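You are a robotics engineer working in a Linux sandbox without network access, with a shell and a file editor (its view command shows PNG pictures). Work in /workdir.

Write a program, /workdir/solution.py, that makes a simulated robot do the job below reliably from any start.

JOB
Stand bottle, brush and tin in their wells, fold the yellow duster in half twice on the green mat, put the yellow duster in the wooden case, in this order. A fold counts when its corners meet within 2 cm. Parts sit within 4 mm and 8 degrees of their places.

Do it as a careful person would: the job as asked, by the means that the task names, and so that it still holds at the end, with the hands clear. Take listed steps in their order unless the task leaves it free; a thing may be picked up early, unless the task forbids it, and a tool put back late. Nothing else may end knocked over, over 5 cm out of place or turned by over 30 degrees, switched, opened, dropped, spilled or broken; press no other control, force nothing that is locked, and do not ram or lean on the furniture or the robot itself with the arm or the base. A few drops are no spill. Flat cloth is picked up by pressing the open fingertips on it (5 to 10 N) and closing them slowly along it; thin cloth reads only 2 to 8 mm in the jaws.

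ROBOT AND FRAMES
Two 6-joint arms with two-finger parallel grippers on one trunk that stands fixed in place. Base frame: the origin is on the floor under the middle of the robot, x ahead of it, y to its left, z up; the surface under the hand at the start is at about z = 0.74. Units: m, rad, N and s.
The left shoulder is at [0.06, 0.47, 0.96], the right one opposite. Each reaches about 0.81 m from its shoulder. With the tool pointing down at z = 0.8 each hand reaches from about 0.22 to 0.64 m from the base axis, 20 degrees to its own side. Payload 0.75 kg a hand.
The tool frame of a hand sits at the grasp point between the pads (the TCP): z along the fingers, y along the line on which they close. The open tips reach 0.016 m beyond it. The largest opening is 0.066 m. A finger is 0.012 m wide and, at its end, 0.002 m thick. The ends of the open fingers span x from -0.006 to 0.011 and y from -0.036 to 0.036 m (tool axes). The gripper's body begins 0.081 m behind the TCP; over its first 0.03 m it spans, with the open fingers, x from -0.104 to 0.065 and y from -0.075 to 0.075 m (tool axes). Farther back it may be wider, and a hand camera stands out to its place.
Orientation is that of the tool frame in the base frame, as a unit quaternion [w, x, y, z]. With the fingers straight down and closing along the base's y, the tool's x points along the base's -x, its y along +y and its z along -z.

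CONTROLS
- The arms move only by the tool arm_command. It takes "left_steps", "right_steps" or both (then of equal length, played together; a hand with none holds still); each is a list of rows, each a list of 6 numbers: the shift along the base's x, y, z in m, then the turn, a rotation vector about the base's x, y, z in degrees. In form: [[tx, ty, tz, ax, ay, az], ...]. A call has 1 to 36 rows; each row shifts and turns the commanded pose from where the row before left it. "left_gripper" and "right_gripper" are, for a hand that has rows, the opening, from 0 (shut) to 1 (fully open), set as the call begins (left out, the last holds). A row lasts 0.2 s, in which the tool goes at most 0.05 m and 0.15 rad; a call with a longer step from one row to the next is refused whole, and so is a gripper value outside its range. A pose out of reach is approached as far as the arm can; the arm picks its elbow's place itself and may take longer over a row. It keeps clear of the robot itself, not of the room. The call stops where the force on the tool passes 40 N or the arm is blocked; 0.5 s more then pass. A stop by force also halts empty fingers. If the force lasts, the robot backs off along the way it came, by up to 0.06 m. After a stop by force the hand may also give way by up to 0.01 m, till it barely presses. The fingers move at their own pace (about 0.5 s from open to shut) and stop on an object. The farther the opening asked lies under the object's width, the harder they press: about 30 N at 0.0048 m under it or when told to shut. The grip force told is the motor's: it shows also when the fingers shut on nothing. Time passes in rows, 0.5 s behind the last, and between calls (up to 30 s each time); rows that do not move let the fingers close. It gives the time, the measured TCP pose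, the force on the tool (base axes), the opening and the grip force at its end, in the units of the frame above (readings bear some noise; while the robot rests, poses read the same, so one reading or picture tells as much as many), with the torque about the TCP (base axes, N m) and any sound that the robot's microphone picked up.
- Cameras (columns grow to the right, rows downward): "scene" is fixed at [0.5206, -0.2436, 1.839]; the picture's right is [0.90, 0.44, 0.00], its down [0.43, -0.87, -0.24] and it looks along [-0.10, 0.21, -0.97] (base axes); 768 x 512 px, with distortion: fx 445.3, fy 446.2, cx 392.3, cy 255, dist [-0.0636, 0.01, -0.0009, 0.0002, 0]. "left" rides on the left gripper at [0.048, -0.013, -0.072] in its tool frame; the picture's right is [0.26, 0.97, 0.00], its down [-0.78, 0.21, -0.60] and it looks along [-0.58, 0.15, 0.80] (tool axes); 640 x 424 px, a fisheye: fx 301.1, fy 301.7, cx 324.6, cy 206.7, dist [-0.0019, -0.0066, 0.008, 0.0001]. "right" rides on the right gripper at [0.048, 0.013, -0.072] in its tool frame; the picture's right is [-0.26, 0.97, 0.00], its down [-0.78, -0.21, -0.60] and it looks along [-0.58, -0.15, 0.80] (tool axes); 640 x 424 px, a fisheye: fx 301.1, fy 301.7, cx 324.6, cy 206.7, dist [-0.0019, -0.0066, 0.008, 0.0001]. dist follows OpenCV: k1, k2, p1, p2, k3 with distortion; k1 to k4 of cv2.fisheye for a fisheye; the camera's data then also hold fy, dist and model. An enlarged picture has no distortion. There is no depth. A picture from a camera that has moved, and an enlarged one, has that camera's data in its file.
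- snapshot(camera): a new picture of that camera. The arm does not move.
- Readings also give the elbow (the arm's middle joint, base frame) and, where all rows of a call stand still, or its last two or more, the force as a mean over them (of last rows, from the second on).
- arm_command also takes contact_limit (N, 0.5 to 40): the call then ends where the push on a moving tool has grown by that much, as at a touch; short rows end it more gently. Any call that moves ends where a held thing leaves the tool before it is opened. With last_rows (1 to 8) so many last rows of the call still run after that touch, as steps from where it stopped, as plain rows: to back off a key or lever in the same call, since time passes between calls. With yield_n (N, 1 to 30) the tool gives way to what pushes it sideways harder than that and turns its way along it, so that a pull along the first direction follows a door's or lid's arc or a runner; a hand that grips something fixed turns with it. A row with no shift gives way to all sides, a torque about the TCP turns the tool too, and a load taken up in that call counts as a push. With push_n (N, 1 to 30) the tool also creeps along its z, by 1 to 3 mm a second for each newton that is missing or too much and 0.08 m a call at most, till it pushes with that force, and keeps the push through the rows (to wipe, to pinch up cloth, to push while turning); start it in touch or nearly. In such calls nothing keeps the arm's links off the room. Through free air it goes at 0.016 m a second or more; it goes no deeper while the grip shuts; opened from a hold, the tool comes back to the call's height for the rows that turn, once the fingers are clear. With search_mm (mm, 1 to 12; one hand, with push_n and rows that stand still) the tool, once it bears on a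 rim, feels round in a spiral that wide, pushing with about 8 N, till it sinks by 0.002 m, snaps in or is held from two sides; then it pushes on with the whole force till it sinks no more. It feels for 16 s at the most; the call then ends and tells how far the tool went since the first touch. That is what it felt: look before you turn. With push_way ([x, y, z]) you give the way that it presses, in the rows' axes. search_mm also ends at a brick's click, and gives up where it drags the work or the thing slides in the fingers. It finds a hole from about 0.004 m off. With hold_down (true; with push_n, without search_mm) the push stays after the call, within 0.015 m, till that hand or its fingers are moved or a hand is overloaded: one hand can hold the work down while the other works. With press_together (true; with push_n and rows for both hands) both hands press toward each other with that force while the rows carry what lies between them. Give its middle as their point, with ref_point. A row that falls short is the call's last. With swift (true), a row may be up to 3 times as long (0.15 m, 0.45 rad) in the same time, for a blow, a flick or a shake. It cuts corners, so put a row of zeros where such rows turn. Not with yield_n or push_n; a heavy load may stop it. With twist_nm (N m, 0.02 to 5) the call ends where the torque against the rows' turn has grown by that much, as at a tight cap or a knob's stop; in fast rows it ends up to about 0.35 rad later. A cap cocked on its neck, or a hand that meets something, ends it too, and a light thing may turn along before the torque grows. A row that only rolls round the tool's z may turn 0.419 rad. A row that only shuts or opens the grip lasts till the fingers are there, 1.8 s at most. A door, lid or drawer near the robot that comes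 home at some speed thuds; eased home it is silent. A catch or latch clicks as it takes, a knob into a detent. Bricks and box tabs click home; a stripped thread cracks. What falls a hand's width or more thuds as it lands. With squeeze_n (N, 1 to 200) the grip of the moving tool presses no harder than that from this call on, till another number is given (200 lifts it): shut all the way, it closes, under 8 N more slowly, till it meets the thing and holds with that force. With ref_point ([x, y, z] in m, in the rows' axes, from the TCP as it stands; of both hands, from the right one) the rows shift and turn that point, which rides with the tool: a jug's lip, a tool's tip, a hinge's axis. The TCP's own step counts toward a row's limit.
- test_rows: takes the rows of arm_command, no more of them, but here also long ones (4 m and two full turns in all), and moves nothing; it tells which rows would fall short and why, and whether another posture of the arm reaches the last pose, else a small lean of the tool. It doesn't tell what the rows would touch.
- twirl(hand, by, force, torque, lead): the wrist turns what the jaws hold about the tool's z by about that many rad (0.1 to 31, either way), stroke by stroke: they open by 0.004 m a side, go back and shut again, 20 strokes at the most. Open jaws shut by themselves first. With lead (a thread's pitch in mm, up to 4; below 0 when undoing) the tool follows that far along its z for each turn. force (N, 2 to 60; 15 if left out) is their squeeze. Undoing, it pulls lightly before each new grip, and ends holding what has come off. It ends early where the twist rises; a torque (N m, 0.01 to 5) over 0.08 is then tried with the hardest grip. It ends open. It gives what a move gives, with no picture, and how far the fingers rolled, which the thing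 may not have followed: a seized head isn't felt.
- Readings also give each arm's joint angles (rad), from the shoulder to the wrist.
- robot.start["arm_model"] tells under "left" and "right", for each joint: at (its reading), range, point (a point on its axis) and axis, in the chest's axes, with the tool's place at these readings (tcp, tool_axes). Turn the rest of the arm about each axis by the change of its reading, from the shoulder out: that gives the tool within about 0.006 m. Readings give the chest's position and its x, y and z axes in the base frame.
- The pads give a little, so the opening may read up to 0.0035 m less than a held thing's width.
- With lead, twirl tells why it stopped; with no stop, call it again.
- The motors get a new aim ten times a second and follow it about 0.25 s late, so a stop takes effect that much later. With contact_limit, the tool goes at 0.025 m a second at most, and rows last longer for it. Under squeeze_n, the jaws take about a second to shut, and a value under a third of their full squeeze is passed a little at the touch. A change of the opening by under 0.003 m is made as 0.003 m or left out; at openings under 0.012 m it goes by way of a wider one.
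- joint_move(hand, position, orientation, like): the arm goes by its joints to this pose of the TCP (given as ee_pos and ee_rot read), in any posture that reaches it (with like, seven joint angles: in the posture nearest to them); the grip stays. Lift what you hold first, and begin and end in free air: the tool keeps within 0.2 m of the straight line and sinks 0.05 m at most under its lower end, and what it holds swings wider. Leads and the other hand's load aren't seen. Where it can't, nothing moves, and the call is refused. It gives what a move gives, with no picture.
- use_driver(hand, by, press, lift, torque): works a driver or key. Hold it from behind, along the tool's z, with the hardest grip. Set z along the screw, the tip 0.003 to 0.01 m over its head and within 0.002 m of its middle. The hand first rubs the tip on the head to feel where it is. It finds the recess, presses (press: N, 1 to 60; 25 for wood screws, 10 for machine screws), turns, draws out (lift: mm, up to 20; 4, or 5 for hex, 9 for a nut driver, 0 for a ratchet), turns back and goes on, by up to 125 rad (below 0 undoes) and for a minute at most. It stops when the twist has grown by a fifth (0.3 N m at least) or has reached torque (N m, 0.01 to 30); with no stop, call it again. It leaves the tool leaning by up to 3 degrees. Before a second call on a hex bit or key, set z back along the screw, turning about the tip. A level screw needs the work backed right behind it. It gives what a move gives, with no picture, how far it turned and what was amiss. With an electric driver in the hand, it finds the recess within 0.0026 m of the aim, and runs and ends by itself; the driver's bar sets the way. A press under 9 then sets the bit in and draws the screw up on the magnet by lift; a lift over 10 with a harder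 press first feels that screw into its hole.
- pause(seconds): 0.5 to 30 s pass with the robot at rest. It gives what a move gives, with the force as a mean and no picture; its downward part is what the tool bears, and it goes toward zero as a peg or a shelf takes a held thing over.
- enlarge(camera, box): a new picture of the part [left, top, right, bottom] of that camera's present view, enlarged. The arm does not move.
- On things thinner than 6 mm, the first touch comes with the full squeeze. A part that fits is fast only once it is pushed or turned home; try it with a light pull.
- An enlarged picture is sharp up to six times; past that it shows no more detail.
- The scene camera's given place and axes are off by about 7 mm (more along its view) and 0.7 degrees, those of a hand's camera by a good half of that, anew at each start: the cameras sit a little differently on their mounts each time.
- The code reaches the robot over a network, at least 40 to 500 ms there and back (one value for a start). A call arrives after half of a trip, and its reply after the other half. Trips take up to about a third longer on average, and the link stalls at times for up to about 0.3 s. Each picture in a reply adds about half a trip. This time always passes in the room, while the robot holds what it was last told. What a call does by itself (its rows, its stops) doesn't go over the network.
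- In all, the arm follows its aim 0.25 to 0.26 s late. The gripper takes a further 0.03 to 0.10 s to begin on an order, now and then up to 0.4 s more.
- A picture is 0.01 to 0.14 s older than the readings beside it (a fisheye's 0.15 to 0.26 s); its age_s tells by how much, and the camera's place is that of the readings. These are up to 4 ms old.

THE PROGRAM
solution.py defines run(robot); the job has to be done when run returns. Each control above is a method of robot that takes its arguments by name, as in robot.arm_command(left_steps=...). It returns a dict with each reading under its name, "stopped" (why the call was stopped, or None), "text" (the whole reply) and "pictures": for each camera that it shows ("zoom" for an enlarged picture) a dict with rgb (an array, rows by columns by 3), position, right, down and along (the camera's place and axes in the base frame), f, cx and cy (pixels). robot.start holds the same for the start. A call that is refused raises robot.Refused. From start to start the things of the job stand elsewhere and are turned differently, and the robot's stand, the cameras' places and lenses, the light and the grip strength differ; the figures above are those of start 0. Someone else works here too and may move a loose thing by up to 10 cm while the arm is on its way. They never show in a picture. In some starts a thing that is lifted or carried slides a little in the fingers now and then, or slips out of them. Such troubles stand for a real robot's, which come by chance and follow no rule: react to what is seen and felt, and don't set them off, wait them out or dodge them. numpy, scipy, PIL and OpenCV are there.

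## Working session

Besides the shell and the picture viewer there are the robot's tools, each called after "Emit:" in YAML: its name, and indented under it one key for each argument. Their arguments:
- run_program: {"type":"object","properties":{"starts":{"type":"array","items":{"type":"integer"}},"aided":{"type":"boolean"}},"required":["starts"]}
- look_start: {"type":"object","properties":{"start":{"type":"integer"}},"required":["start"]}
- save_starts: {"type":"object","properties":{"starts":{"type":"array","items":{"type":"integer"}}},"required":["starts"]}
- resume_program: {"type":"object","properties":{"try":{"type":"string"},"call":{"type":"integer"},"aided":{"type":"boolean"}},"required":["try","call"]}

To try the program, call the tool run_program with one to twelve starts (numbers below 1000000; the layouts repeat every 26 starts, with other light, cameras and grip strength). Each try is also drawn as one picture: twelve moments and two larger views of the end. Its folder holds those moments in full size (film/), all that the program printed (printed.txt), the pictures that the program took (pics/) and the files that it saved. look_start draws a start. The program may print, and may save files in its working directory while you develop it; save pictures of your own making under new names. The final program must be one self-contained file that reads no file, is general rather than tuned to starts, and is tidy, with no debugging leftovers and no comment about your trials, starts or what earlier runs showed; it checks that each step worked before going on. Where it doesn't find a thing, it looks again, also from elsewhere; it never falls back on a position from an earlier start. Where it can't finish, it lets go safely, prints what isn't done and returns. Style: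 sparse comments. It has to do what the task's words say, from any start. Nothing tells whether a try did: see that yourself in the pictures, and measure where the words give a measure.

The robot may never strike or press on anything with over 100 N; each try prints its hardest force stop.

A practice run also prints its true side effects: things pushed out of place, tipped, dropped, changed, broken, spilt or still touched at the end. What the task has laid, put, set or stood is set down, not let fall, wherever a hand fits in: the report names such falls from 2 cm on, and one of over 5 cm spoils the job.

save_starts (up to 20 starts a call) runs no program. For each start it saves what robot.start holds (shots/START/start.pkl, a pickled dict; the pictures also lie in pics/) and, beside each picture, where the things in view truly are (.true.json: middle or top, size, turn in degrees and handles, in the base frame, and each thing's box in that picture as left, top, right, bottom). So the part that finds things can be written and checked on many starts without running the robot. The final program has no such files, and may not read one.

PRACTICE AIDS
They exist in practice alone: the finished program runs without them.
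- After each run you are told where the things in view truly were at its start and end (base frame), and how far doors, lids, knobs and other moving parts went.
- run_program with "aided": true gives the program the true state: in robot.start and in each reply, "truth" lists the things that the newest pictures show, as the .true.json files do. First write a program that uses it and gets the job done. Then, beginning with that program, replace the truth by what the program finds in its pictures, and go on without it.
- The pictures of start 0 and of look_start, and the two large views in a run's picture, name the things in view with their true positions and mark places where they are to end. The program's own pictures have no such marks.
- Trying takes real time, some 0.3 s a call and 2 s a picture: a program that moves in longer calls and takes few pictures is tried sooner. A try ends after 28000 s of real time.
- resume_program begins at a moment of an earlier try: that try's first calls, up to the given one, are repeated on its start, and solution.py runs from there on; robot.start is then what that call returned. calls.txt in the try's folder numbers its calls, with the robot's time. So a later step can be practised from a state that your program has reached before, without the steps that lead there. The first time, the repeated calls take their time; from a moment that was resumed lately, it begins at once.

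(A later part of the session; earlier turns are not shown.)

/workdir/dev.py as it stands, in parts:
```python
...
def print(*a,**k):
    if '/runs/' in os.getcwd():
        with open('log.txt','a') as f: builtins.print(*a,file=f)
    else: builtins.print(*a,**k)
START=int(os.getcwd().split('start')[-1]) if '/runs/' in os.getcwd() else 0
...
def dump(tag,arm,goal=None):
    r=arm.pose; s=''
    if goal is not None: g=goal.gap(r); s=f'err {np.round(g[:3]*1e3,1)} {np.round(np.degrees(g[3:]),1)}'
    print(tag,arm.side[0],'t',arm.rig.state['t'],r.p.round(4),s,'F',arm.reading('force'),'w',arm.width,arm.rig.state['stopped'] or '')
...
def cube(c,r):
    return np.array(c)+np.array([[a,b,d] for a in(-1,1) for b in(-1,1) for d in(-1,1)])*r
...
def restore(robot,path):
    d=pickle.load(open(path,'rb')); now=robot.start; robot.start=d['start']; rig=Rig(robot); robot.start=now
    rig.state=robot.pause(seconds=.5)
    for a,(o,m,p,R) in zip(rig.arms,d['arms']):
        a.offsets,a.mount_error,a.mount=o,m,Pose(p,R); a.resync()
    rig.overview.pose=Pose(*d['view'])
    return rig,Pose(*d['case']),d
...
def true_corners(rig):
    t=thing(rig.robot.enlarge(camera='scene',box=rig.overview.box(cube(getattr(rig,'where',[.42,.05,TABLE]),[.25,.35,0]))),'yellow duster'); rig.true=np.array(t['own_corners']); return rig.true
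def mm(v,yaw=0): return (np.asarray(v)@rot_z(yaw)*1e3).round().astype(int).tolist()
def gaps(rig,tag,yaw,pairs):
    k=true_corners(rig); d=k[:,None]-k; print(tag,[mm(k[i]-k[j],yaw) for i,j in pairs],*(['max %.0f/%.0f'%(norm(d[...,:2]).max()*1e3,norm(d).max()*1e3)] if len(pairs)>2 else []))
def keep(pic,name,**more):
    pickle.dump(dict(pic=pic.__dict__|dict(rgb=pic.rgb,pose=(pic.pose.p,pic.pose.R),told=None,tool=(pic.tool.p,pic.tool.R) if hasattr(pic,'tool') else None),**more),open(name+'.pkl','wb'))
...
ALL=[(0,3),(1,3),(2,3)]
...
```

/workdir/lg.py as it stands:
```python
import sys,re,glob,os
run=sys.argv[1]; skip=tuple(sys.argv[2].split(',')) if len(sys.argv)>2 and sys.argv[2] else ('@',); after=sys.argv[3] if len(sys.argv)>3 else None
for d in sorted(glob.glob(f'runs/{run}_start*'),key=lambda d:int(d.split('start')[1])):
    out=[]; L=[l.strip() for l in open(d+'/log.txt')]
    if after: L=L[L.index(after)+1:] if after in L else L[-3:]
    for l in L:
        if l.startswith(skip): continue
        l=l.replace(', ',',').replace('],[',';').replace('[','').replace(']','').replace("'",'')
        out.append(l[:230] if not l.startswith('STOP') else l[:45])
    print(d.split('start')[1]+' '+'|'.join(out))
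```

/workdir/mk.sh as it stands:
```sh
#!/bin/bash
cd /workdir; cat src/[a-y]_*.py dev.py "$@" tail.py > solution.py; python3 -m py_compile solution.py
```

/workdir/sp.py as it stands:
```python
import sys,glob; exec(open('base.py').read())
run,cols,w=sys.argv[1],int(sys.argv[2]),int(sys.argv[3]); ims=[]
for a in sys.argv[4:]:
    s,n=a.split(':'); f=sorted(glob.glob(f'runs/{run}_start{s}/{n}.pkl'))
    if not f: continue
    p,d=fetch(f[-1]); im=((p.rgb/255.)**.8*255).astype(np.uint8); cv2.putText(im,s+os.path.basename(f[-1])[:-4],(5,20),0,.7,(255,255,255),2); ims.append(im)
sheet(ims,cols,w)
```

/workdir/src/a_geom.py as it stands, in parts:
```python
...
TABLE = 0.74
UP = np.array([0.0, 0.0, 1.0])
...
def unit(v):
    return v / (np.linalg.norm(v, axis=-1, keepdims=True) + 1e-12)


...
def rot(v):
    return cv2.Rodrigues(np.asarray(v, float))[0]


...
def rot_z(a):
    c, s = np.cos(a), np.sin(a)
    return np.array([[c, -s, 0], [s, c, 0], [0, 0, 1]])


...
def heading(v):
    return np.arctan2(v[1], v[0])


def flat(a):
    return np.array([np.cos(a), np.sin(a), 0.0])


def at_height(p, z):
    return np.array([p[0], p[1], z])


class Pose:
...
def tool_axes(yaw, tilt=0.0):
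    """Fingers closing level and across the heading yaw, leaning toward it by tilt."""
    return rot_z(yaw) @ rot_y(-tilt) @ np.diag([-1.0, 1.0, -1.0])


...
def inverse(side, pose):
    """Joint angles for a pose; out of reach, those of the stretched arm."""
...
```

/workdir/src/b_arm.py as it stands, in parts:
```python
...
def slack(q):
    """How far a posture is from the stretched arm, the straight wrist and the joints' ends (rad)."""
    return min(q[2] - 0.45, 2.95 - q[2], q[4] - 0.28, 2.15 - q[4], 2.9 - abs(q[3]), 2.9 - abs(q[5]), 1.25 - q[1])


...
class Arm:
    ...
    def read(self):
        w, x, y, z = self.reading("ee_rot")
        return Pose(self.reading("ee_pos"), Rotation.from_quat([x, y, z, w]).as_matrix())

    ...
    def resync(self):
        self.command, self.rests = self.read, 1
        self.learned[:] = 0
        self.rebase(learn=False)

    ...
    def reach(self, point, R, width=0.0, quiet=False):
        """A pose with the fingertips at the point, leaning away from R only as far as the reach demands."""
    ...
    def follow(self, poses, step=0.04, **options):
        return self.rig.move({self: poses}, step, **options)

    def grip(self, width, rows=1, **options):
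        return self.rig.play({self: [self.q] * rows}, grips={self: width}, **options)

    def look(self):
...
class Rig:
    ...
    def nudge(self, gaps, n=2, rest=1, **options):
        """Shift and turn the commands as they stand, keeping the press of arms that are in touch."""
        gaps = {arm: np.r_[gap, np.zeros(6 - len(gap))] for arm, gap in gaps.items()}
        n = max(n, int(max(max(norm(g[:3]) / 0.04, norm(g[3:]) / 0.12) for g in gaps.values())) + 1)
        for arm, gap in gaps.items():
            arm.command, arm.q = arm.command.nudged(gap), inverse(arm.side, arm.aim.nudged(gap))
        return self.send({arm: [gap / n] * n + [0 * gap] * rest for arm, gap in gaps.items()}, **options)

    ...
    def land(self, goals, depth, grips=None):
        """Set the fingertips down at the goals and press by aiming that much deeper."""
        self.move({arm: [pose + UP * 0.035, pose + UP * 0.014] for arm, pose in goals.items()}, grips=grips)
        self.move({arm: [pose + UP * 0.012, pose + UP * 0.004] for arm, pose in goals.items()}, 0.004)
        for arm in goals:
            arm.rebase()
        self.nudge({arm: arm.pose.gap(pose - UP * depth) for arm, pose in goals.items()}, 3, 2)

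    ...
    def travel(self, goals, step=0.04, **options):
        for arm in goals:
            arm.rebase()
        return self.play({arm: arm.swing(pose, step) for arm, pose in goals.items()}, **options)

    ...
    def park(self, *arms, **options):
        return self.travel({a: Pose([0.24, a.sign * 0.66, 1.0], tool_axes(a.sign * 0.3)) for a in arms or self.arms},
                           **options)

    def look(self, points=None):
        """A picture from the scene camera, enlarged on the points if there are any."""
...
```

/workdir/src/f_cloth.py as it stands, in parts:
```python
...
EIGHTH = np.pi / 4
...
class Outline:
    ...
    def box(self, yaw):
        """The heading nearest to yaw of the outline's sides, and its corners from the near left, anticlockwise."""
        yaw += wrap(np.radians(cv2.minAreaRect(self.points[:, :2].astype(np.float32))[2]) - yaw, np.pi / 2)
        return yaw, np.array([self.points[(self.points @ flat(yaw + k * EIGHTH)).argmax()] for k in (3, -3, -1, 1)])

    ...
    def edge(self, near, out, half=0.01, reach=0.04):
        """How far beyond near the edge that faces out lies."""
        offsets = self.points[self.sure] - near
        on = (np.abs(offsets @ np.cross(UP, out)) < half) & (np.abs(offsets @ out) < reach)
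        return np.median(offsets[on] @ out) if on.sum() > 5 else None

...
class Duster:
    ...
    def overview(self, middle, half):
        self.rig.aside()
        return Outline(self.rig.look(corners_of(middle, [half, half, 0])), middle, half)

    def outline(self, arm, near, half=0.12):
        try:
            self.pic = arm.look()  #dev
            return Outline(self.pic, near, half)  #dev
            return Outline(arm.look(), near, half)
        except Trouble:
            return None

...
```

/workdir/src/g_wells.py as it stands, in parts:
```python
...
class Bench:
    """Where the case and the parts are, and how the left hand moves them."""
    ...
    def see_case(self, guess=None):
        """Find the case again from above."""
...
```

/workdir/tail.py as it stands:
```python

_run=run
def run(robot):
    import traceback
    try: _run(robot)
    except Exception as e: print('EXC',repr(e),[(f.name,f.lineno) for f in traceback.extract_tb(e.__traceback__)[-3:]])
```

```bash
cd /workdir; python3 lg.py '06[234]'; python3 sp.py '06[234]' 4 400 {3,10,13}:a{0,1,2,3}
```

```text
3 0 5,-1,0;5,-2,19;1,1,19 max 5/20|outline 3,-5,0|hand 5,-7,0 8,-8,0|w 0.0033|shut 7,-6,13;4,-1,25;-4,-8,26 max 11/28|up 5,-18,49;2,-11,60;-6,-19,62 max 20/65|down 37,-26,18;34,-19,29;25,-27,31 max 45/48|w12 36,-28,9;35,-19,25;26,-31,34 max 45/53|w40 35,-14,9;35,-9,25;28,-13,34 max 38/46|end 35,-10,5;37,-4,18;33,-2,21 max 38/42
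10 0 -2,-3,0;1,9,15;1,8,17 max 12/20|outline 9,3,0|hand 9,-4,0 12,4,0|w 0.0067|shut -5,-5,-16;-1,-7,12;3,-1,15 max 9/32|up -5,-6,-16;0,-5,11;2,1,16 max 10/33|down -6,-5,-16;-1,-4,11;1,1,16 max 9/33|w12 -5,-7,-13;4,-2,11;10,-3,11 max 16/29|w40 -8,-10,-7;2,2,11;5,0,16 max 16/28|end -8,-10,-7;2,2,11;5,0,16 max 16/28
13 0 4,-3,2;6,19,20;1,4,17 max 22/29|outline 5,-4,0|hand 5,-7,0 10,10,0|w 0.0038|shut 14,-4,14;14,12,7;3,3,36 max 18/36|up 15,-4,14;14,10,-4;3,3,36 max 17/42|down 14,-4,14;7,18,-1;3,3,35 max 23/39|w12 17,-1,11;18,19,-6;7,14,31 max 26/39|w40 18,-2,11;24,18,-6;13,20,26 max 30/35|end 18,-1,11;24,19,-6;13,21,26 max 31/36
```

View /workdir/v/a.png

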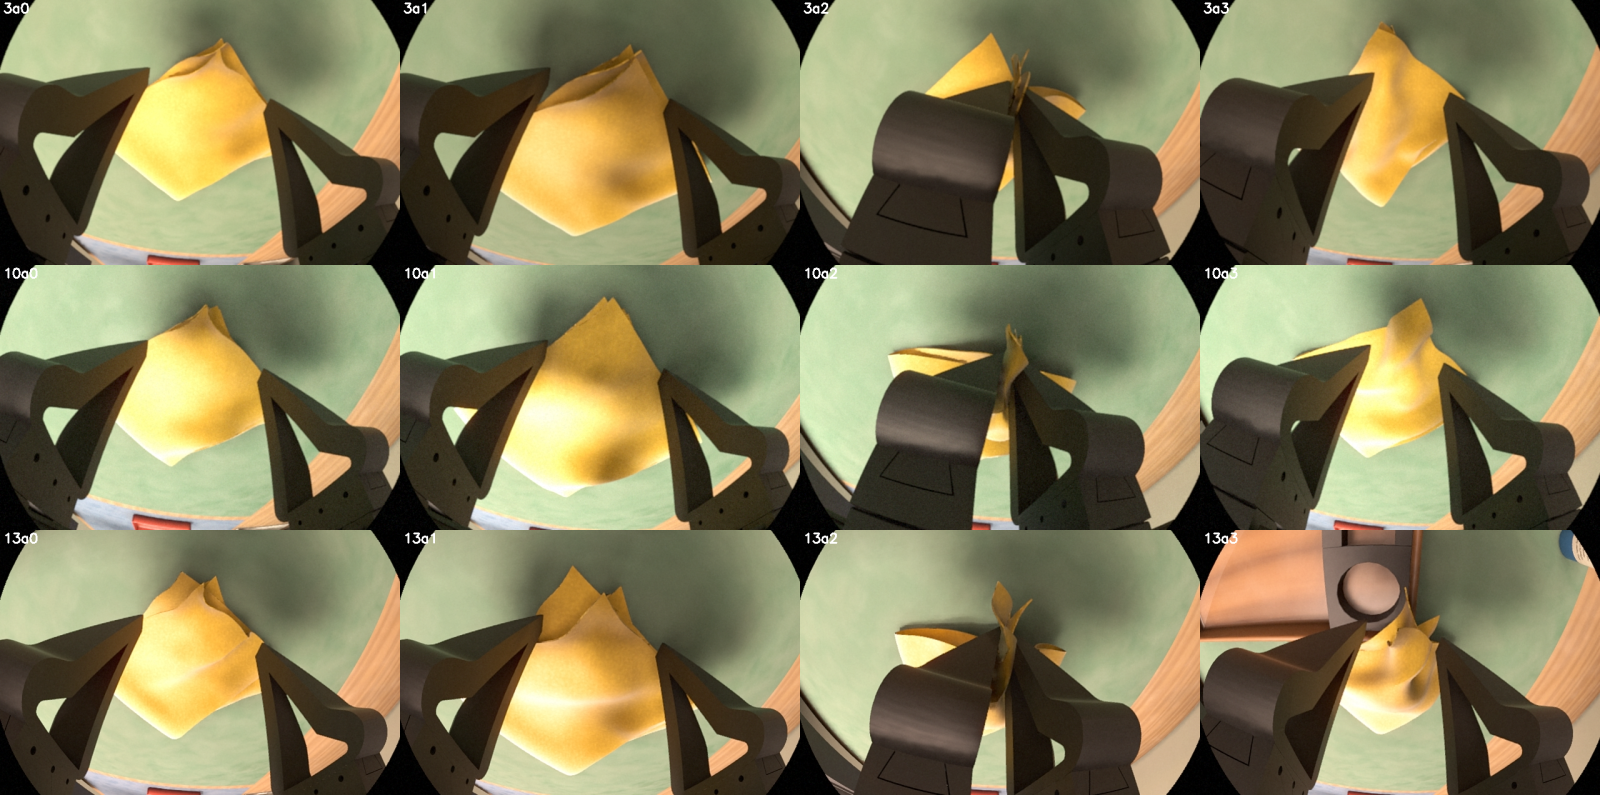

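```bash
cd /workdir; cat > e34.py <<'EOF'
def run(robot):
    rig,case,_=restore(robot,f'/workdir/cache/{START}.pkl'); L,R=rig.arms; d=Duster(rig); rig.where=[.4,0,TABLE]
    k=true_corners(rig); G=at_height(k.mean(0),TABLE); out=flat(np.pi/2-.1)
    o=d.overview(G-out*.09,.14); yaw,c=o.box(EIGHTH); v=unit(c[1]-c[0]); s=np.cross(UP,v); h=heading(s); M=(c[0]+c[1])/2
    gaps(rig,'0',h,ALL)
    def at(inner,w,z,tilt=TILT):
        axes=rot(-v*-tilt)@tool_axes(heading(v)); return Pose(inner+UP*z-axes@[.0035,0,.016]-rot(v*tilt)@s*w/2,axes)
    P=at(M+s*DEEP,W,.05); print('slack',slack(inverse('right',P)),P.R[:,2])
    rig.travel({R:P},grips={R:W},rest=1)
    o=d.outline(R,M); keep(d.pic,'a0'); e=o.edge(M,-s,.02); print('edge',e); M=M-s*(e or 0); inner=M+s*DEEP
    rig.land({R:at(inner,W,W*np.sin(TILT))},.002); keep(R.look(),'a1'); dump('land',R); gaps(rig,'land',h,ALL)
    w=W
    for w2 in list(np.arange(W-.006,.011,-.006))+[0]:
        rig.nudge({R:s*(w-max(w2,.004))/2*LEAD},2,1,grips={R:w2}); w=w2
    rig.nudge({R:np.zeros(3)},2,1); dump('shut',R); print(mm(R.tip-inner,h)); R.resync(); gaps(rig,'shut',h,ALL); keep(R.look(),'a2')
    R.follow([at(inner-s*.005,0,.02),at(inner-s*.03,0,.05,.5)],.01,free=False,rest=1); gaps(rig,'up',h,ALL); keep(R.look(),'a3')
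    R.follow([at(inner-s*.1,0,.05,.5),at(inner-s*.13,0,.012,.5)],.015,rest=1); gaps(rig,'down',h,ALL)
    R.grip(.025,5); R.follow([R.aim-s*.02+UP*.02,R.aim-s*.02+UP*.06],.01); keep(R.look(),'a4'); rig.park(R); gaps(rig,'end',h,ALL); keep(rig.look(cube(M-s*.07,[.12,.12,0])),'a5')
DEEP,W,TILT,LEAD=.02,.032,.17,1.2
EOF
./mk.sh e34.py
```

```text
(no output)
```

Emit:
resume_program:
  try: "057_start3"
  call: 89
  aided: true

```text
start 3: the program ran to its end; ended at 187 s after 30 calls; force stops 0; side effects: none; picture: runs/065_start3/film.png
truly, at the start (base frame, m): fluid bottle middle [0.598, 0.371, 0.782], turned 158.0 degrees; record brush middle [0.685, 0.352, 0.759], turned 141.0 degrees; putty tin middle [0.308, 0.308, 0.757], turned 151.0 degrees; yellow duster middle [0.498, -0.175, 0.74], its own corners [[0.372, -0.02, 0.741], [0.362, -0.309, 0.741], [0.615, -0.323, 0.741], [0.625, -0.035, 0.743]], 100% lying open; green mat top [0.435, 0.02, 0.74], turned 90.0 degrees; wooden case top [0.496, 0.16, 0.745], turned -90.0 degrees
truly, at the end (base frame, m): fluid bottle middle [0.644, 0.423, 0.782], turned 30.0 degrees; record brush middle [0.685, 0.352, 0.759], turned 141.0 degrees; putty tin middle [0.246, 0.33, 0.757], turned -135.0 degrees; yellow duster middle [0.399, -0.03, 0.744], its own corners [[0.411, 0.06, 0.741], [0.407, 0.059, 0.758], [0.403, 0.054, 0.759], [0.41, 0.055, 0.741]], 28% lying open; green mat top [0.435, 0.02, 0.74], turned 90.0 degrees; switch spacer middle [0.475, -0.682, 0.807], turned -90.0 degrees; switch spacer middle [0.475, -0.618, 0.807], turned -90.0 degrees; green wafer middle [0.475, -0.65, 0.795], turned -90.0 degrees; switch spacer middle [0.475, -0.618, 0.783], turned -90.0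 degrees; wooden case middle [0.494, 0.529, 0.755], turned -47.0 degrees; selector base middle [0.475, -0.65, 0.8], turned -90.0 degrees; new wafer middle [0.45, -0.845, 0.765], turned -90.0 degrees; scrap tray middle [0.49, -0.45, 0.752], turned -90.0 degrees; scale plate middle [0.545, -0.845, 0.764], turned -90.0 degrees; parking board middle [0.55, -0.845, 0.751], turned -90.0 degrees
```

Emit:
resume_program:
  try: "057_start10"
  call: 86
  aided: true

```text
start 10: the program ran to its end; ended at 191 s after 30 calls; force stops 0; side effects: none; picture: runs/066_start10/film.png
truly, at the start (base frame, m): fluid bottle middle [0.644, 0.43, 0.782], turned 54.0 degrees; record brush middle [0.479, 0.422, 0.759], turned 15.0 degrees; putty tin middle [0.575, 0.385, 0.757], turned -39.0 degrees; yellow duster middle [0.55, -0.104, 0.74], its own corners [[0.44, 0.063, 0.741], [0.401, -0.224, 0.741], [0.651, -0.264, 0.741], [0.691, 0.022, 0.743]], 100% lying open; green mat top [0.435, 0.07, 0.74], turned 90.0 degrees; wooden case top [0.496, 0.21, 0.745], turned -90.0 degrees; wooden case middle [0.525, 0.21, 0.755], turned -90.0 degrees
truly, at the end (base frame, m): fluid bottle middle [0.66, 0.434, 0.782], turned 40.0 degrees; record brush middle [0.617, 0.598, 0.759], turned -54.0 degrees; putty tin middle [0.68, 0.52, 0.757], turned 96.0 degrees; yellow duster middle [0.404, -0.044, 0.744], its own corners [[0.414, 0.043, 0.741], [0.402, 0.045, 0.754], [0.399, 0.044, 0.758], [0.411, 0.045, 0.741]], 29% lying open; green mat top [0.435, 0.07, 0.74], turned 90.0 degrees; wooden case top [0.472, 0.501, 0.745], turned -54.0 degrees; switch spacer middle [0.475, -0.632, 0.807], turned -90.0 degrees; wooden case middle [0.496, 0.518, 0.755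], turned -54.0 degrees; green wafer middle [0.475, -0.6, 0.795], turned -90.0 degrees; switch spacer middle [0.475, -0.568, 0.807], turned -90.0 degrees; switch spacer middle [0.475, -0.568, 0.783], turned -90.0 degrees; new wafer middle [0.45, -0.795, 0.765], turned -90.0 degrees; selector base middle [0.475, -0.6, 0.8], turned -90.0 degrees; scale plate middle [0.545, -0.795, 0.764], turned -90.0 degrees; parking board middle [0.55, -0.795, 0.751], turned -90.0 degrees
```

```bash
cd /workdir; python3 lg.py '06[56]'; python3 sp.py '06[56]' 4 400 {3,10}:a{0,1,2,3,4,5}
```

```text
3 0 4,3,0;5,2,19;0,1,19 max 5/20|slack 0.22992179211718677  0.12   0.12  -0.986|edge 0.000707106781181048|land r t 162.6 0.441 0.009 0.757  F -9.5,-12.2,7.5 w 0.0327|land 4,3,0;5,2,19;0,1,19 max 5/20|shut r t 169.7 0.453 0.022 0.757  F -10.2,-13.4,5.4 w 0.0059|1,2,0|shut 4,3,0;4,5,18;-2,5,18 max 7/19|up 4,3,0;1,5,17;-5,5,17 max 9/19|down 4,3,0;-1,5,17;-6,5,18 max 11/21|end 4,3,0;1,5,17;-6,4,18 max 10/21
10 0 0,-4,0;-5,7,15;-5,7,17 max 12/20|slack 0.2233815681081639  0.112  0.127 -0.986|edge 0.006606278948870659|land r t 167.9 0.442 0.002 0.758  F -13.3,-15.1,8.4 w 0.0326|land 0,-4,0;-5,7,15;-5,9,17 max 14/22|shut r t 175.0 0.454 0.015 0.758  F -12.2,-15.0,6.1 w 0.0029|1,1,2|shut 0,-4,0;-4,8,13;-6,10,16 max 16/22|up 1,-3,0;-5,7,13;-8,9,17 max 15/23|down 0,-4,0;-7,6,13;-9,8,17 max 15/23|end 0,-4,0;-6,7,13;-9,8,17 max 15/23
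```

View /workdir/v/a.png

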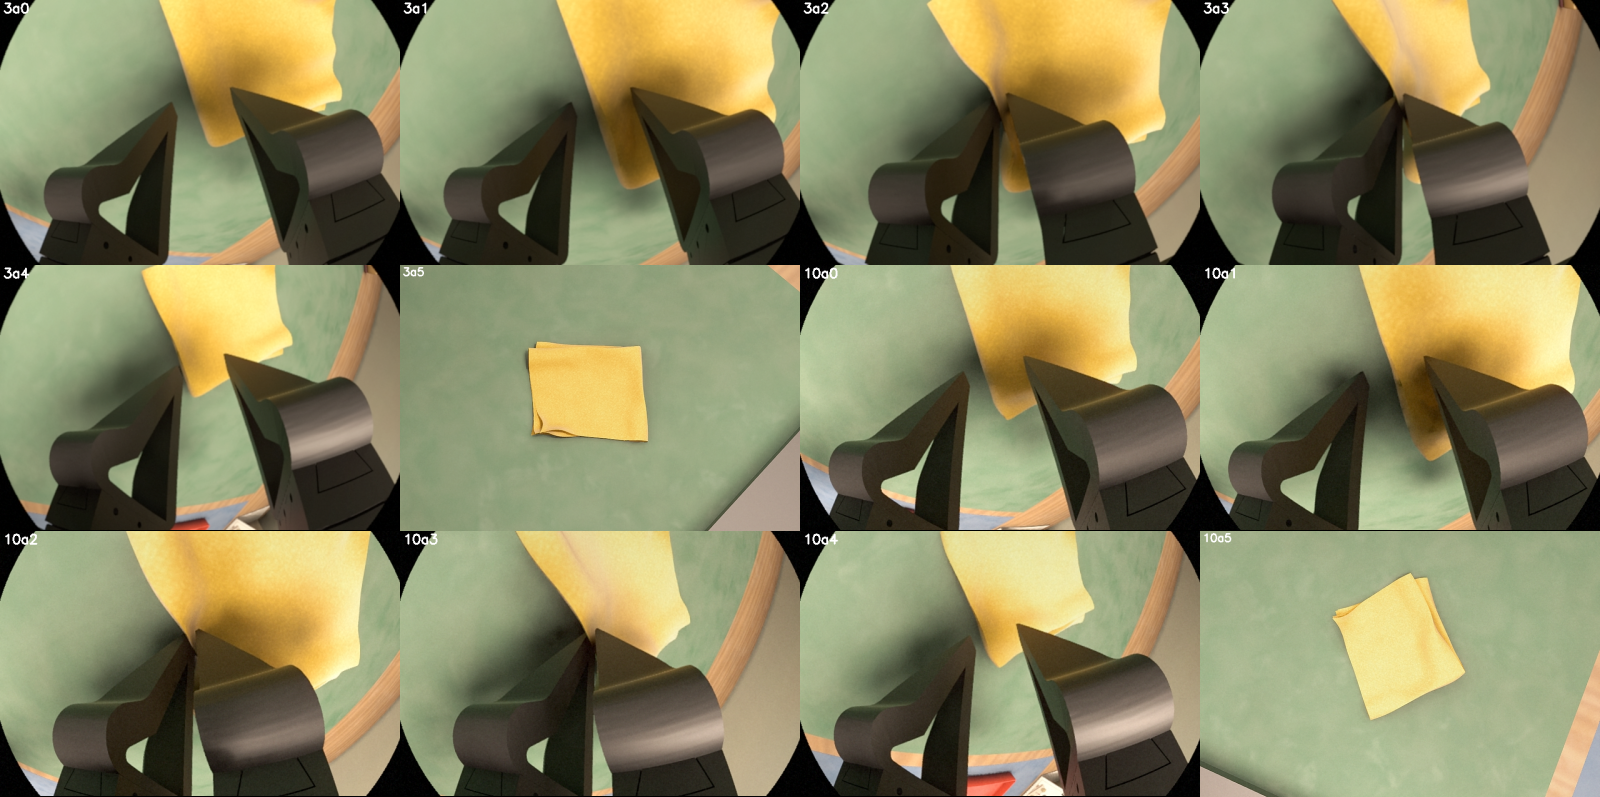

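```bash
cd /workdir; cat > e34.py <<'EOF'
def run(robot):
    rig,case,_=restore(robot,f'/workdir/cache/{START}.pkl'); L,R=rig.arms; d=Duster(rig); rig.where=[.45,.25,TABLE]
    case={3:Pose([.494,.529,TABLE],rot_z(np.radians(43))),10:Pose([.496,.518,TABLE],rot_z(np.radians(36)))}[START]
    b=Bench(rig,case); b.parts=[]; b.see_case(); case=b.case
    k=true_corners(rig); G=at_height(k.mean(0),TABLE); out=flat(np.pi/2-.1)
    o=d.overview(G-out*.09,.14); yaw,c=o.box(EIGHTH); v=unit(c[1]-c[0]); s=np.cross(UP,v); h=heading(s); M=(c[0]+c[1])/2
    gaps(rig,'0',h,ALL); out=unit(s-v); G=at_height(k[3],TABLE)
    ax=tool_axes(heading(out)-np.pi); rig.travel({L:L.reach(G+UP*.07,ax)},grips={L:0})
    for dd,w in PATS:
        P=L.reach(G-out*dd,ax); L.follow([P+UP*.03],grips={L:w}); L.follow([P-UP*.001],.008,rest=1); gaps(rig,'dn',h,ALL); L.follow([P+UP*.03],.01,free=False); gaps(rig,f'pat{dd}',h,ALL)
    keep(L.look(),'a0'); L.follow([L.aim+UP*.04])
    def at(inner,w,z,tilt=TILT,s=s):
        v=np.cross(s,UP); axes=rot(v*tilt)@tool_axes(heading(v)); return L.reach(inner+UP*z-rot(v*tilt)@s*w/2,axes)
    P=at(M+s*DEEP,W,.05)
    rig.travel({L:P},grips={L:W},rest=1)
    o=d.outline(L,M); e=o.edge(M,-s,.02); print('edge',e); M=M-s*(e or 0); inner=M+s*DEEP
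    rig.land({L:at(inner,W,W*np.sin(TILT))},.002); dump('land',L)
    w=W
    for w2 in list(np.arange(W-.006,.011,-.006))+[0]:
        rig.nudge({L:s*(w-max(w2,.004))/2*LEAD},2,1,grips={L:w2}); w=w2
    rig.nudge({L:np.zeros(3)},2,1); dump('shut',L); L.resync(); gaps(rig,'shut',h,ALL); keep(L.look(),'a1')
    L.follow([at(inner,0,.02),at(inner+s*.02,0,.08),at(inner+s*.07,0,.17,0)],.015,free=False,rest=3); gaps(rig,'up',h,ALL); keep(L.look(),'a2')
    s2=-case.R[:,1]; h=heading(s2); mid=case@[-.029,0,0]
    rig.travel({L:at(mid+s2*.15,0,.17,0,s2)},.02,rest=2); gaps(rig,'hang',h,ALL)
    L.follow([at(mid+s2*.1,0,.12,.2,s2),at(mid+s2*.02,0,.065,.35,s2),at(mid-s2*.04,0,.04,.35,s2),at(mid-s2*.05,0,.018,.2,s2)],.015,rest=1); gaps(rig,'down',h,ALL); keep(L.look(),'a3')
    L.grip(.02,5); L.follow([L.aim+UP*.02,L.aim+UP*.07],.01); keep(L.look(),'a4'); rig.park(L); gaps(rig,'end',h,ALL); keep(rig.look(cube(case.p,[.15,.15,0])),'a5')
DEEP,W,TILT,LEAD=.022,.034,.17,1.3
PATS=[(.035,0),(.022,0),(.022,.018),(.01,0)]
EOF
./mk.sh e34.py
```

```text
(no output)
```

Emit:
resume_program:
  try: "057_start3"
  call: 89
  aided: true

```text
start 3: the program ran to its end; ended at 220 s after 56 calls; force stops 0; side effects: none; picture: runs/067_start3/film.png
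truly, at the start (base frame, m): fluid bottle middle [0.598, 0.371, 0.782], turned 158.0 degrees; record brush middle [0.685, 0.352, 0.759], turned 141.0 degrees; putty tin middle [0.308, 0.308, 0.757], turned 151.0 degrees; yellow duster middle [0.498, -0.175, 0.74], its own corners [[0.372, -0.02, 0.741], [0.362, -0.309, 0.741], [0.615, -0.323, 0.741], [0.625, -0.035, 0.743]], 100% lying open; green mat top [0.435, 0.02, 0.74], turned 90.0 degrees; wooden case top [0.496, 0.16, 0.745], turned -90.0 degrees
truly, at the end (base frame, m): fluid bottle middle [0.644, 0.423, 0.782], turned 30.0 degrees; record brush middle [0.685, 0.352, 0.759], turned 141.0 degrees; putty tin middle [0.246, 0.33, 0.757], turned -135.0 degrees; yellow duster middle [0.492, 0.492, 0.749], its own corners [[0.585, 0.488, 0.746], [0.584, 0.486, 0.754], [0.579, 0.494, 0.755], [0.581, 0.484, 0.746]], 28% lying open; green mat top [0.435, 0.02, 0.74], turned 90.0 degrees; wooden case top [0.472, 0.51, 0.745], turned -47.0 degrees; switch spacer middle [0.475, -0.618, 0.807], turned -90.0 degrees; switch spacer middle [0.475, -0.618, 0.783], turned -90.0 degrees; green wafer middle [0.475, -0.65, 0.795], turned -90.0 degrees; switch spacer middle [0.475, -0.682, 0.807], turned -90.0 degrees; scrap tray middle [0.49, -0.45, 0.752], turned -90.0 degrees; selector base middle [0.475, -0.65, 0.8], turned -90.0 degrees; wooden case middle [0.494, 0.529, 0.755], turned -47.0 degrees; burnt wafer middle [0.61, -0.66, 0.743], turned -98.0 degrees; new wafer middle [0.45, -0.845, 0.765], turned -90.0 degrees
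```

Emit:
resume_program:
  try: "057_start10"
  call: 86
  aided: true

```text
start 10: the program ran to its end; ended at 226 s after 56 calls; force stops 0; side effects: none; picture: runs/068_start10/film.png
truly, at the start (base frame, m): fluid bottle middle [0.644, 0.43, 0.782], turned 54.0 degrees; record brush middle [0.479, 0.422, 0.759], turned 15.0 degrees; putty tin middle [0.575, 0.385, 0.757], turned -39.0 degrees; yellow duster middle [0.55, -0.104, 0.74], its own corners [[0.44, 0.063, 0.741], [0.401, -0.224, 0.741], [0.651, -0.264, 0.741], [0.691, 0.022, 0.743]], 100% lying open; green mat top [0.435, 0.07, 0.74], turned 90.0 degrees; wooden case top [0.496, 0.21, 0.745], turned -90.0 degrees; wooden case middle [0.525, 0.21, 0.755], turned -90.0 degrees
truly, at the end (base frame, m): fluid bottle middle [0.66, 0.434, 0.782], turned 40.0 degrees; record brush middle [0.617, 0.598, 0.759], turned -54.0 degrees; putty tin middle [0.68, 0.52, 0.757], turned 96.0 degrees; yellow duster middle [0.522, 0.439, 0.758], its own corners [[0.598, 0.438, 0.747], [0.603, 0.429, 0.755], [0.609, 0.444, 0.769], [0.599, 0.443, 0.743]], 25% lying open; green mat top [0.435, 0.07, 0.74], turned 90.0 degrees; wooden case top [0.472, 0.501, 0.745], turned -54.0 degrees; switch spacer middle [0.475, -0.568, 0.807], turned -90.0 degrees; switch spacer middle [0.475, -0.568, 0.783], turned -90.0 degrees; green wafer middle [0.475, -0.6, 0.795], turned -90.0 degrees; switch spacer middle [0.475, -0.632, 0.807], turned -90.0 degrees; selector base middle [0.475, -0.6, 0.8], turned -90.0 degrees; scrap tray middle [0.49, -0.4, 0.752], turned -90.0 degrees; wooden case middle [0.496, 0.518, 0.755], turned -54.0 degrees; new wafer middle [0.45, -0.795, 0.765], turned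 -90.0 degrees; burnt wafer middle [0.61, -0.61, 0.743], turned -98.0 degrees; scale plate middle [0.545, -0.795, 0.764], turned -90.0 degrees
```

```bash
cd /workdir; python3 lg.py '06[78]'; python3 sp.py '06[78]' 4 400 {3,10}:a{0,1,2,3,4,5}
```

```text
3 case 0.84 4,1 42.5|0 4,3,0;5,2,19;0,1,19 max 5/20|dn 4,3,1;6,5,16;2,1,13 max 8/18|pat0.035 4,4,0;6,6,17;1,3,15 max 8/19|dn 4,3,1;7,11,3;3,3,5 max 13/14|pat0.022 4,4,0;6,8,13;2,4,11 max 10/16|dn 4,3,1;7,11,3;2,5,4 max 13/14|pat0.022 4,4,0;6,11,9;1,7,10 max 12/15|dn 4,3,1;8,11,1;2,5,2 max 13/13|pat0.01 4,4,0;6,11,10;3,6,9 max 12/16|edge -0.0014142135623621136|land l t 188.0 0.442 0.012 0.759  F -4.6,5.3,7.0 w 0.0337|shut l t 194.6 0.451 0.016 0.757  F 3.4,-11.0,6.7 w 0.0083|shut 3,3,0;2,11,9;-4,8,9 max 11/14|up 11,6,-1;28,6,1;29,8,10 max 30/32|hang 11,0,-3;33,-17,-2;46,-18,7 max 49/50|down -1,5,0;1,4,6;-9,5,8 max 10/13|end 0,6,0;1,4,8;-9,5,9 max 10/14
10 case 0.92 -2,8 37.1|0 0,-4,0;-5,7,15;-5,7,17 max 12/20|dn 0,-3,2;-5,5,17;-5,5,19 max 9/20|pat0.035 0,-3,0;-5,9,14;-5,10,16 max 14/21|dn -1,-2,0;-5,14,5;-3,13,9 max 17/18|pat0.022 0,-3,0;-5,13,8;-5,15,10 max 19/21|dn 0,-3,1;-5,14,2;-6,15,12 max 18/21|pat0.022 0,-3,0;-5,14,8;-6,17,11 max 21/24|dn 0,-3,1;-5,15,0;-7,19,1 max 23/23|pat0.01 0,-3,0;-5,14,6;-7,18,8 max 22/23|edge 0.002101997847367938|land l t 192.7 0.444 0.007 0.761  F -2.7,1.0,10.2 w 0.0333|shut l t 199.1 0.455 0.016 0.759  F 7.0,-13.5,8.2 w 0.0035|shut 0,-1,0;-8,14,6;-20,26,6 max 34/35|up 5,-5,1;20,-9,5;33,14,33 max 36/49|hang 5,-7,1;21,-13,4;56,-32,26 max 64/70|down 9,-4,2;22,-6,7;14,10,29 max 22/33|end 3,-4,4;14,-5,12;5,9,26 max 16/28
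```

View /workdir/v/a.png

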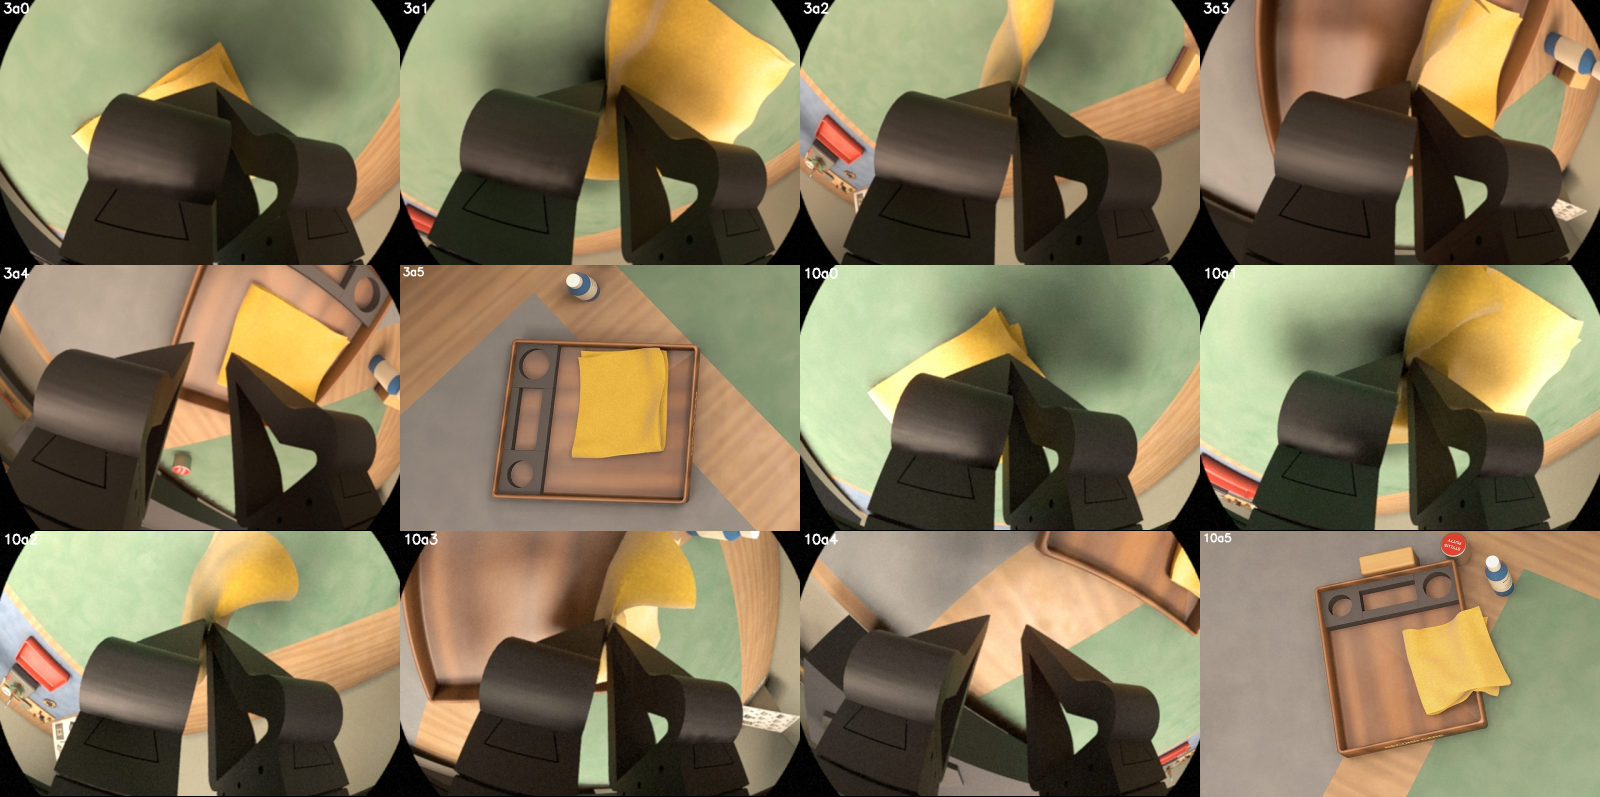

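```bash
cd /workdir; python3 sp.py 057 4 400 {0,2,3}:{before2,w0,w1,w5}
```

```text
(no output)
```

View /workdir/v/a.png

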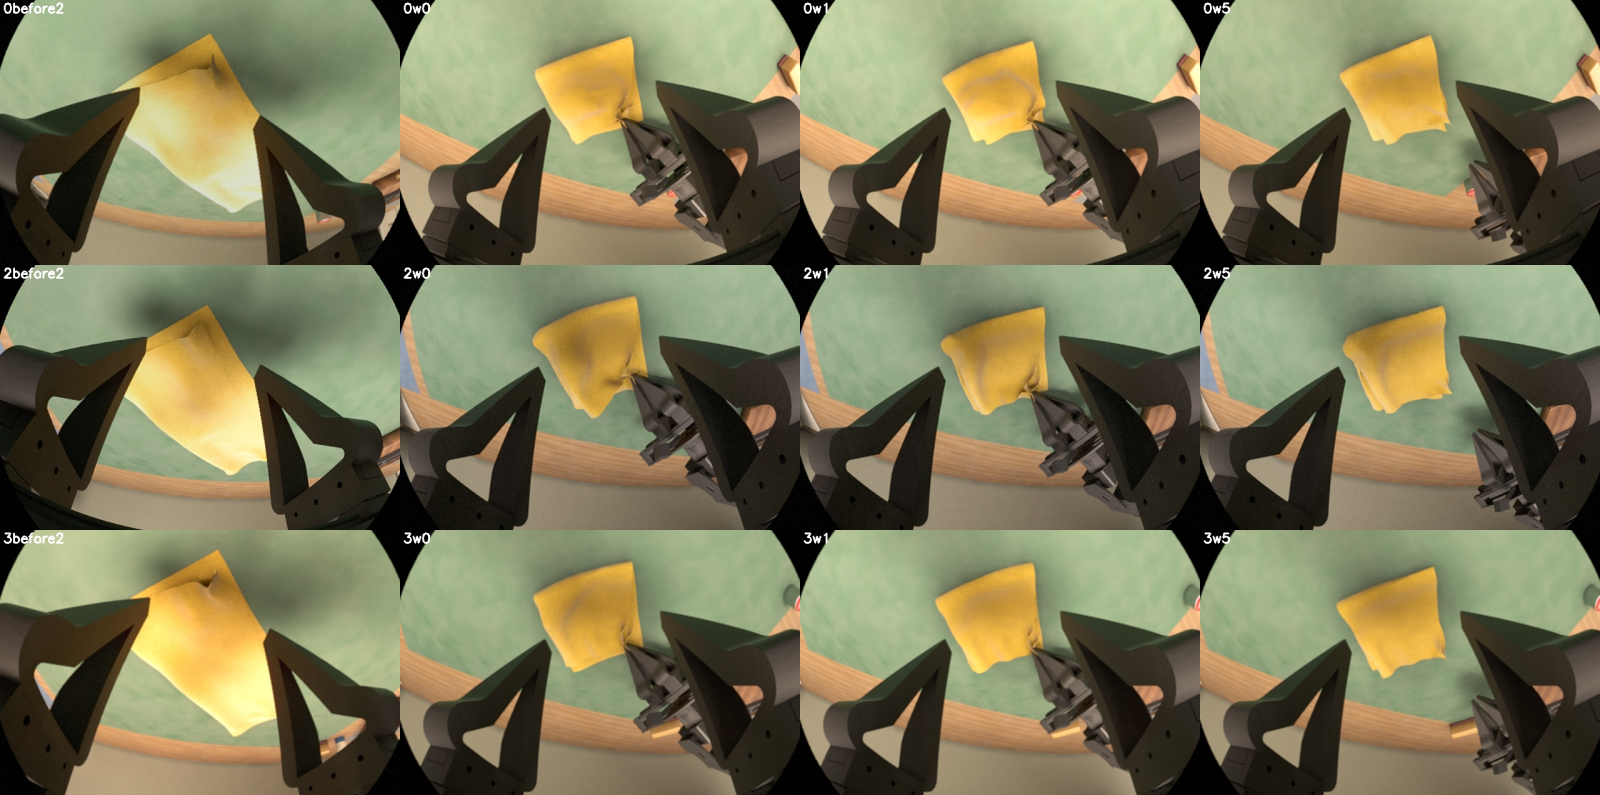

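```bash
cd /workdir; python3 - <<'EOF'
s=open('e34.py').read()
s=s.replace("DEEP,W,TILT,LEAD=.022,.034,.17,1.3\nPATS=[(.035,0),(.022,0),(.022,.018),(.01,0)]","DEEP,W,TILT,LEAD=.026,.04,.05,1.2\nPATS=[]")
s=s.replace("rig.land({L:at(inner,W,W*np.sin(TILT))},.002); dump('land',L)","L.follow([at(inner-s*.008,W,.045),at(inner,W,.03)],.01); rig.land({L:at(inner,W,.004)},.003); dump('land',L); keep(L.look(),'a0')")
s=s.replace("grips={L:w2}); w=w2","grips={L:w2}); w=w2; print('w',round(L.width*1e3),mm(L.tip+s*L.width/2-inner,h))")
s=s.replace(".015,rest=1); gaps(rig,'down'",".015,rest=1,holding=True); gaps(rig,'down'")
s=s.replace("mid=case@[-.029,0,0]","mid=case@[-.029,0.012,0]")
open('e34.py','w').write(s)
EOF
./mk.sh e34.py
```

```text
(no output)
```

Emit:
resume_program:
  try: "057_start10"
  call: 86
  aided: true

```text
start 10: the program ran to its end; ended at 209 s after 39 calls; force stops 0; side effects: none; picture: runs/069_start10/film.png
truly, at the start (base frame, m): fluid bottle middle [0.644, 0.43, 0.782], turned 54.0 degrees; record brush middle [0.479, 0.422, 0.759], turned 15.0 degrees; putty tin middle [0.575, 0.385, 0.757], turned -39.0 degrees; yellow duster middle [0.55, -0.104, 0.74], its own corners [[0.44, 0.063, 0.741], [0.401, -0.224, 0.741], [0.651, -0.264, 0.741], [0.691, 0.022, 0.743]], 100% lying open; green mat top [0.435, 0.07, 0.74], turned 90.0 degrees; wooden case top [0.496, 0.21, 0.745], turned -90.0 degrees; wooden case middle [0.525, 0.21, 0.755], turned -90.0 degrees
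truly, at the end (base frame, m): fluid bottle middle [0.66, 0.434, 0.782], turned 40.0 degrees; record brush middle [0.617, 0.598, 0.759], turned -54.0 degrees; putty tin middle [0.68, 0.52, 0.757], turned 96.0 degrees; yellow duster middle [0.521, 0.438, 0.758], its own corners [[0.596, 0.435, 0.746], [0.604, 0.427, 0.758], [0.609, 0.456, 0.775], [0.6, 0.443, 0.745]], 27% lying open; green mat top [0.435, 0.07, 0.74], turned 90.0 degrees; wooden case top [0.472, 0.501, 0.745], turned -54.0 degrees; switch spacer middle [0.475, -0.568, 0.807], turned -90.0 degrees; switch spacer middle [0.475, -0.568, 0.783], turned -90.0 degrees; green wafer middle [0.475, -0.6, 0.795], turned -90.0 degrees; switch spacer middle [0.475, -0.632, 0.807], turned -90.0 degrees; selector base middle [0.475, -0.6, 0.8], turned -90.0 degrees; scrap tray middle [0.49, -0.4, 0.752], turned -90.0 degrees; wooden case middle [0.496, 0.518, 0.755], turned -54.0 degrees; new wafer middle [0.45, -0.795, 0.765], turned -90.0 degrees; burnt wafer middle [0.61, -0.61, 0.743], turned -98.0 degrees; scale plate middle [0.545, -0.795, 0.764], turned -90.0 degrees
```

```bash
cd /workdir; python3 lg.py '069'; python3 sp.py '069' 3 500 10:a{0,1,2,3,4,5}
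```

```text
10 case 0.92 -2,8 37.1|0 0,-4,0;-5,7,15;-5,7,17 max 12/20|edge 0.0009308847609772305|land l t 174.5 0.449 0.009 0.759  F 5.9,-9.7,9.6 w 0.04|w 34 -2,-2,2|w 28 -2,-2,2|w 22 -3,-2,2|w 15 -4,-2,2|w 4 -10,-2,3|shut l t 182.3 0.456 0.016 0.76   F 0.2,-4.8,7.4 w 0.0032|shut 0,-3,1;-8,9,12;-20,15,18 max 26/31|up 7,-3,2;32,-6,8;57,-10,31 max 58/65|hang 8,-9,-1;30,-7,3;68,-24,24 max 72/76|down 6,-7,3;17,-5,14;-1,12,39 max 25/41|end 4,-8,1;15,-6,13;-5,15,30 max 29/38
```

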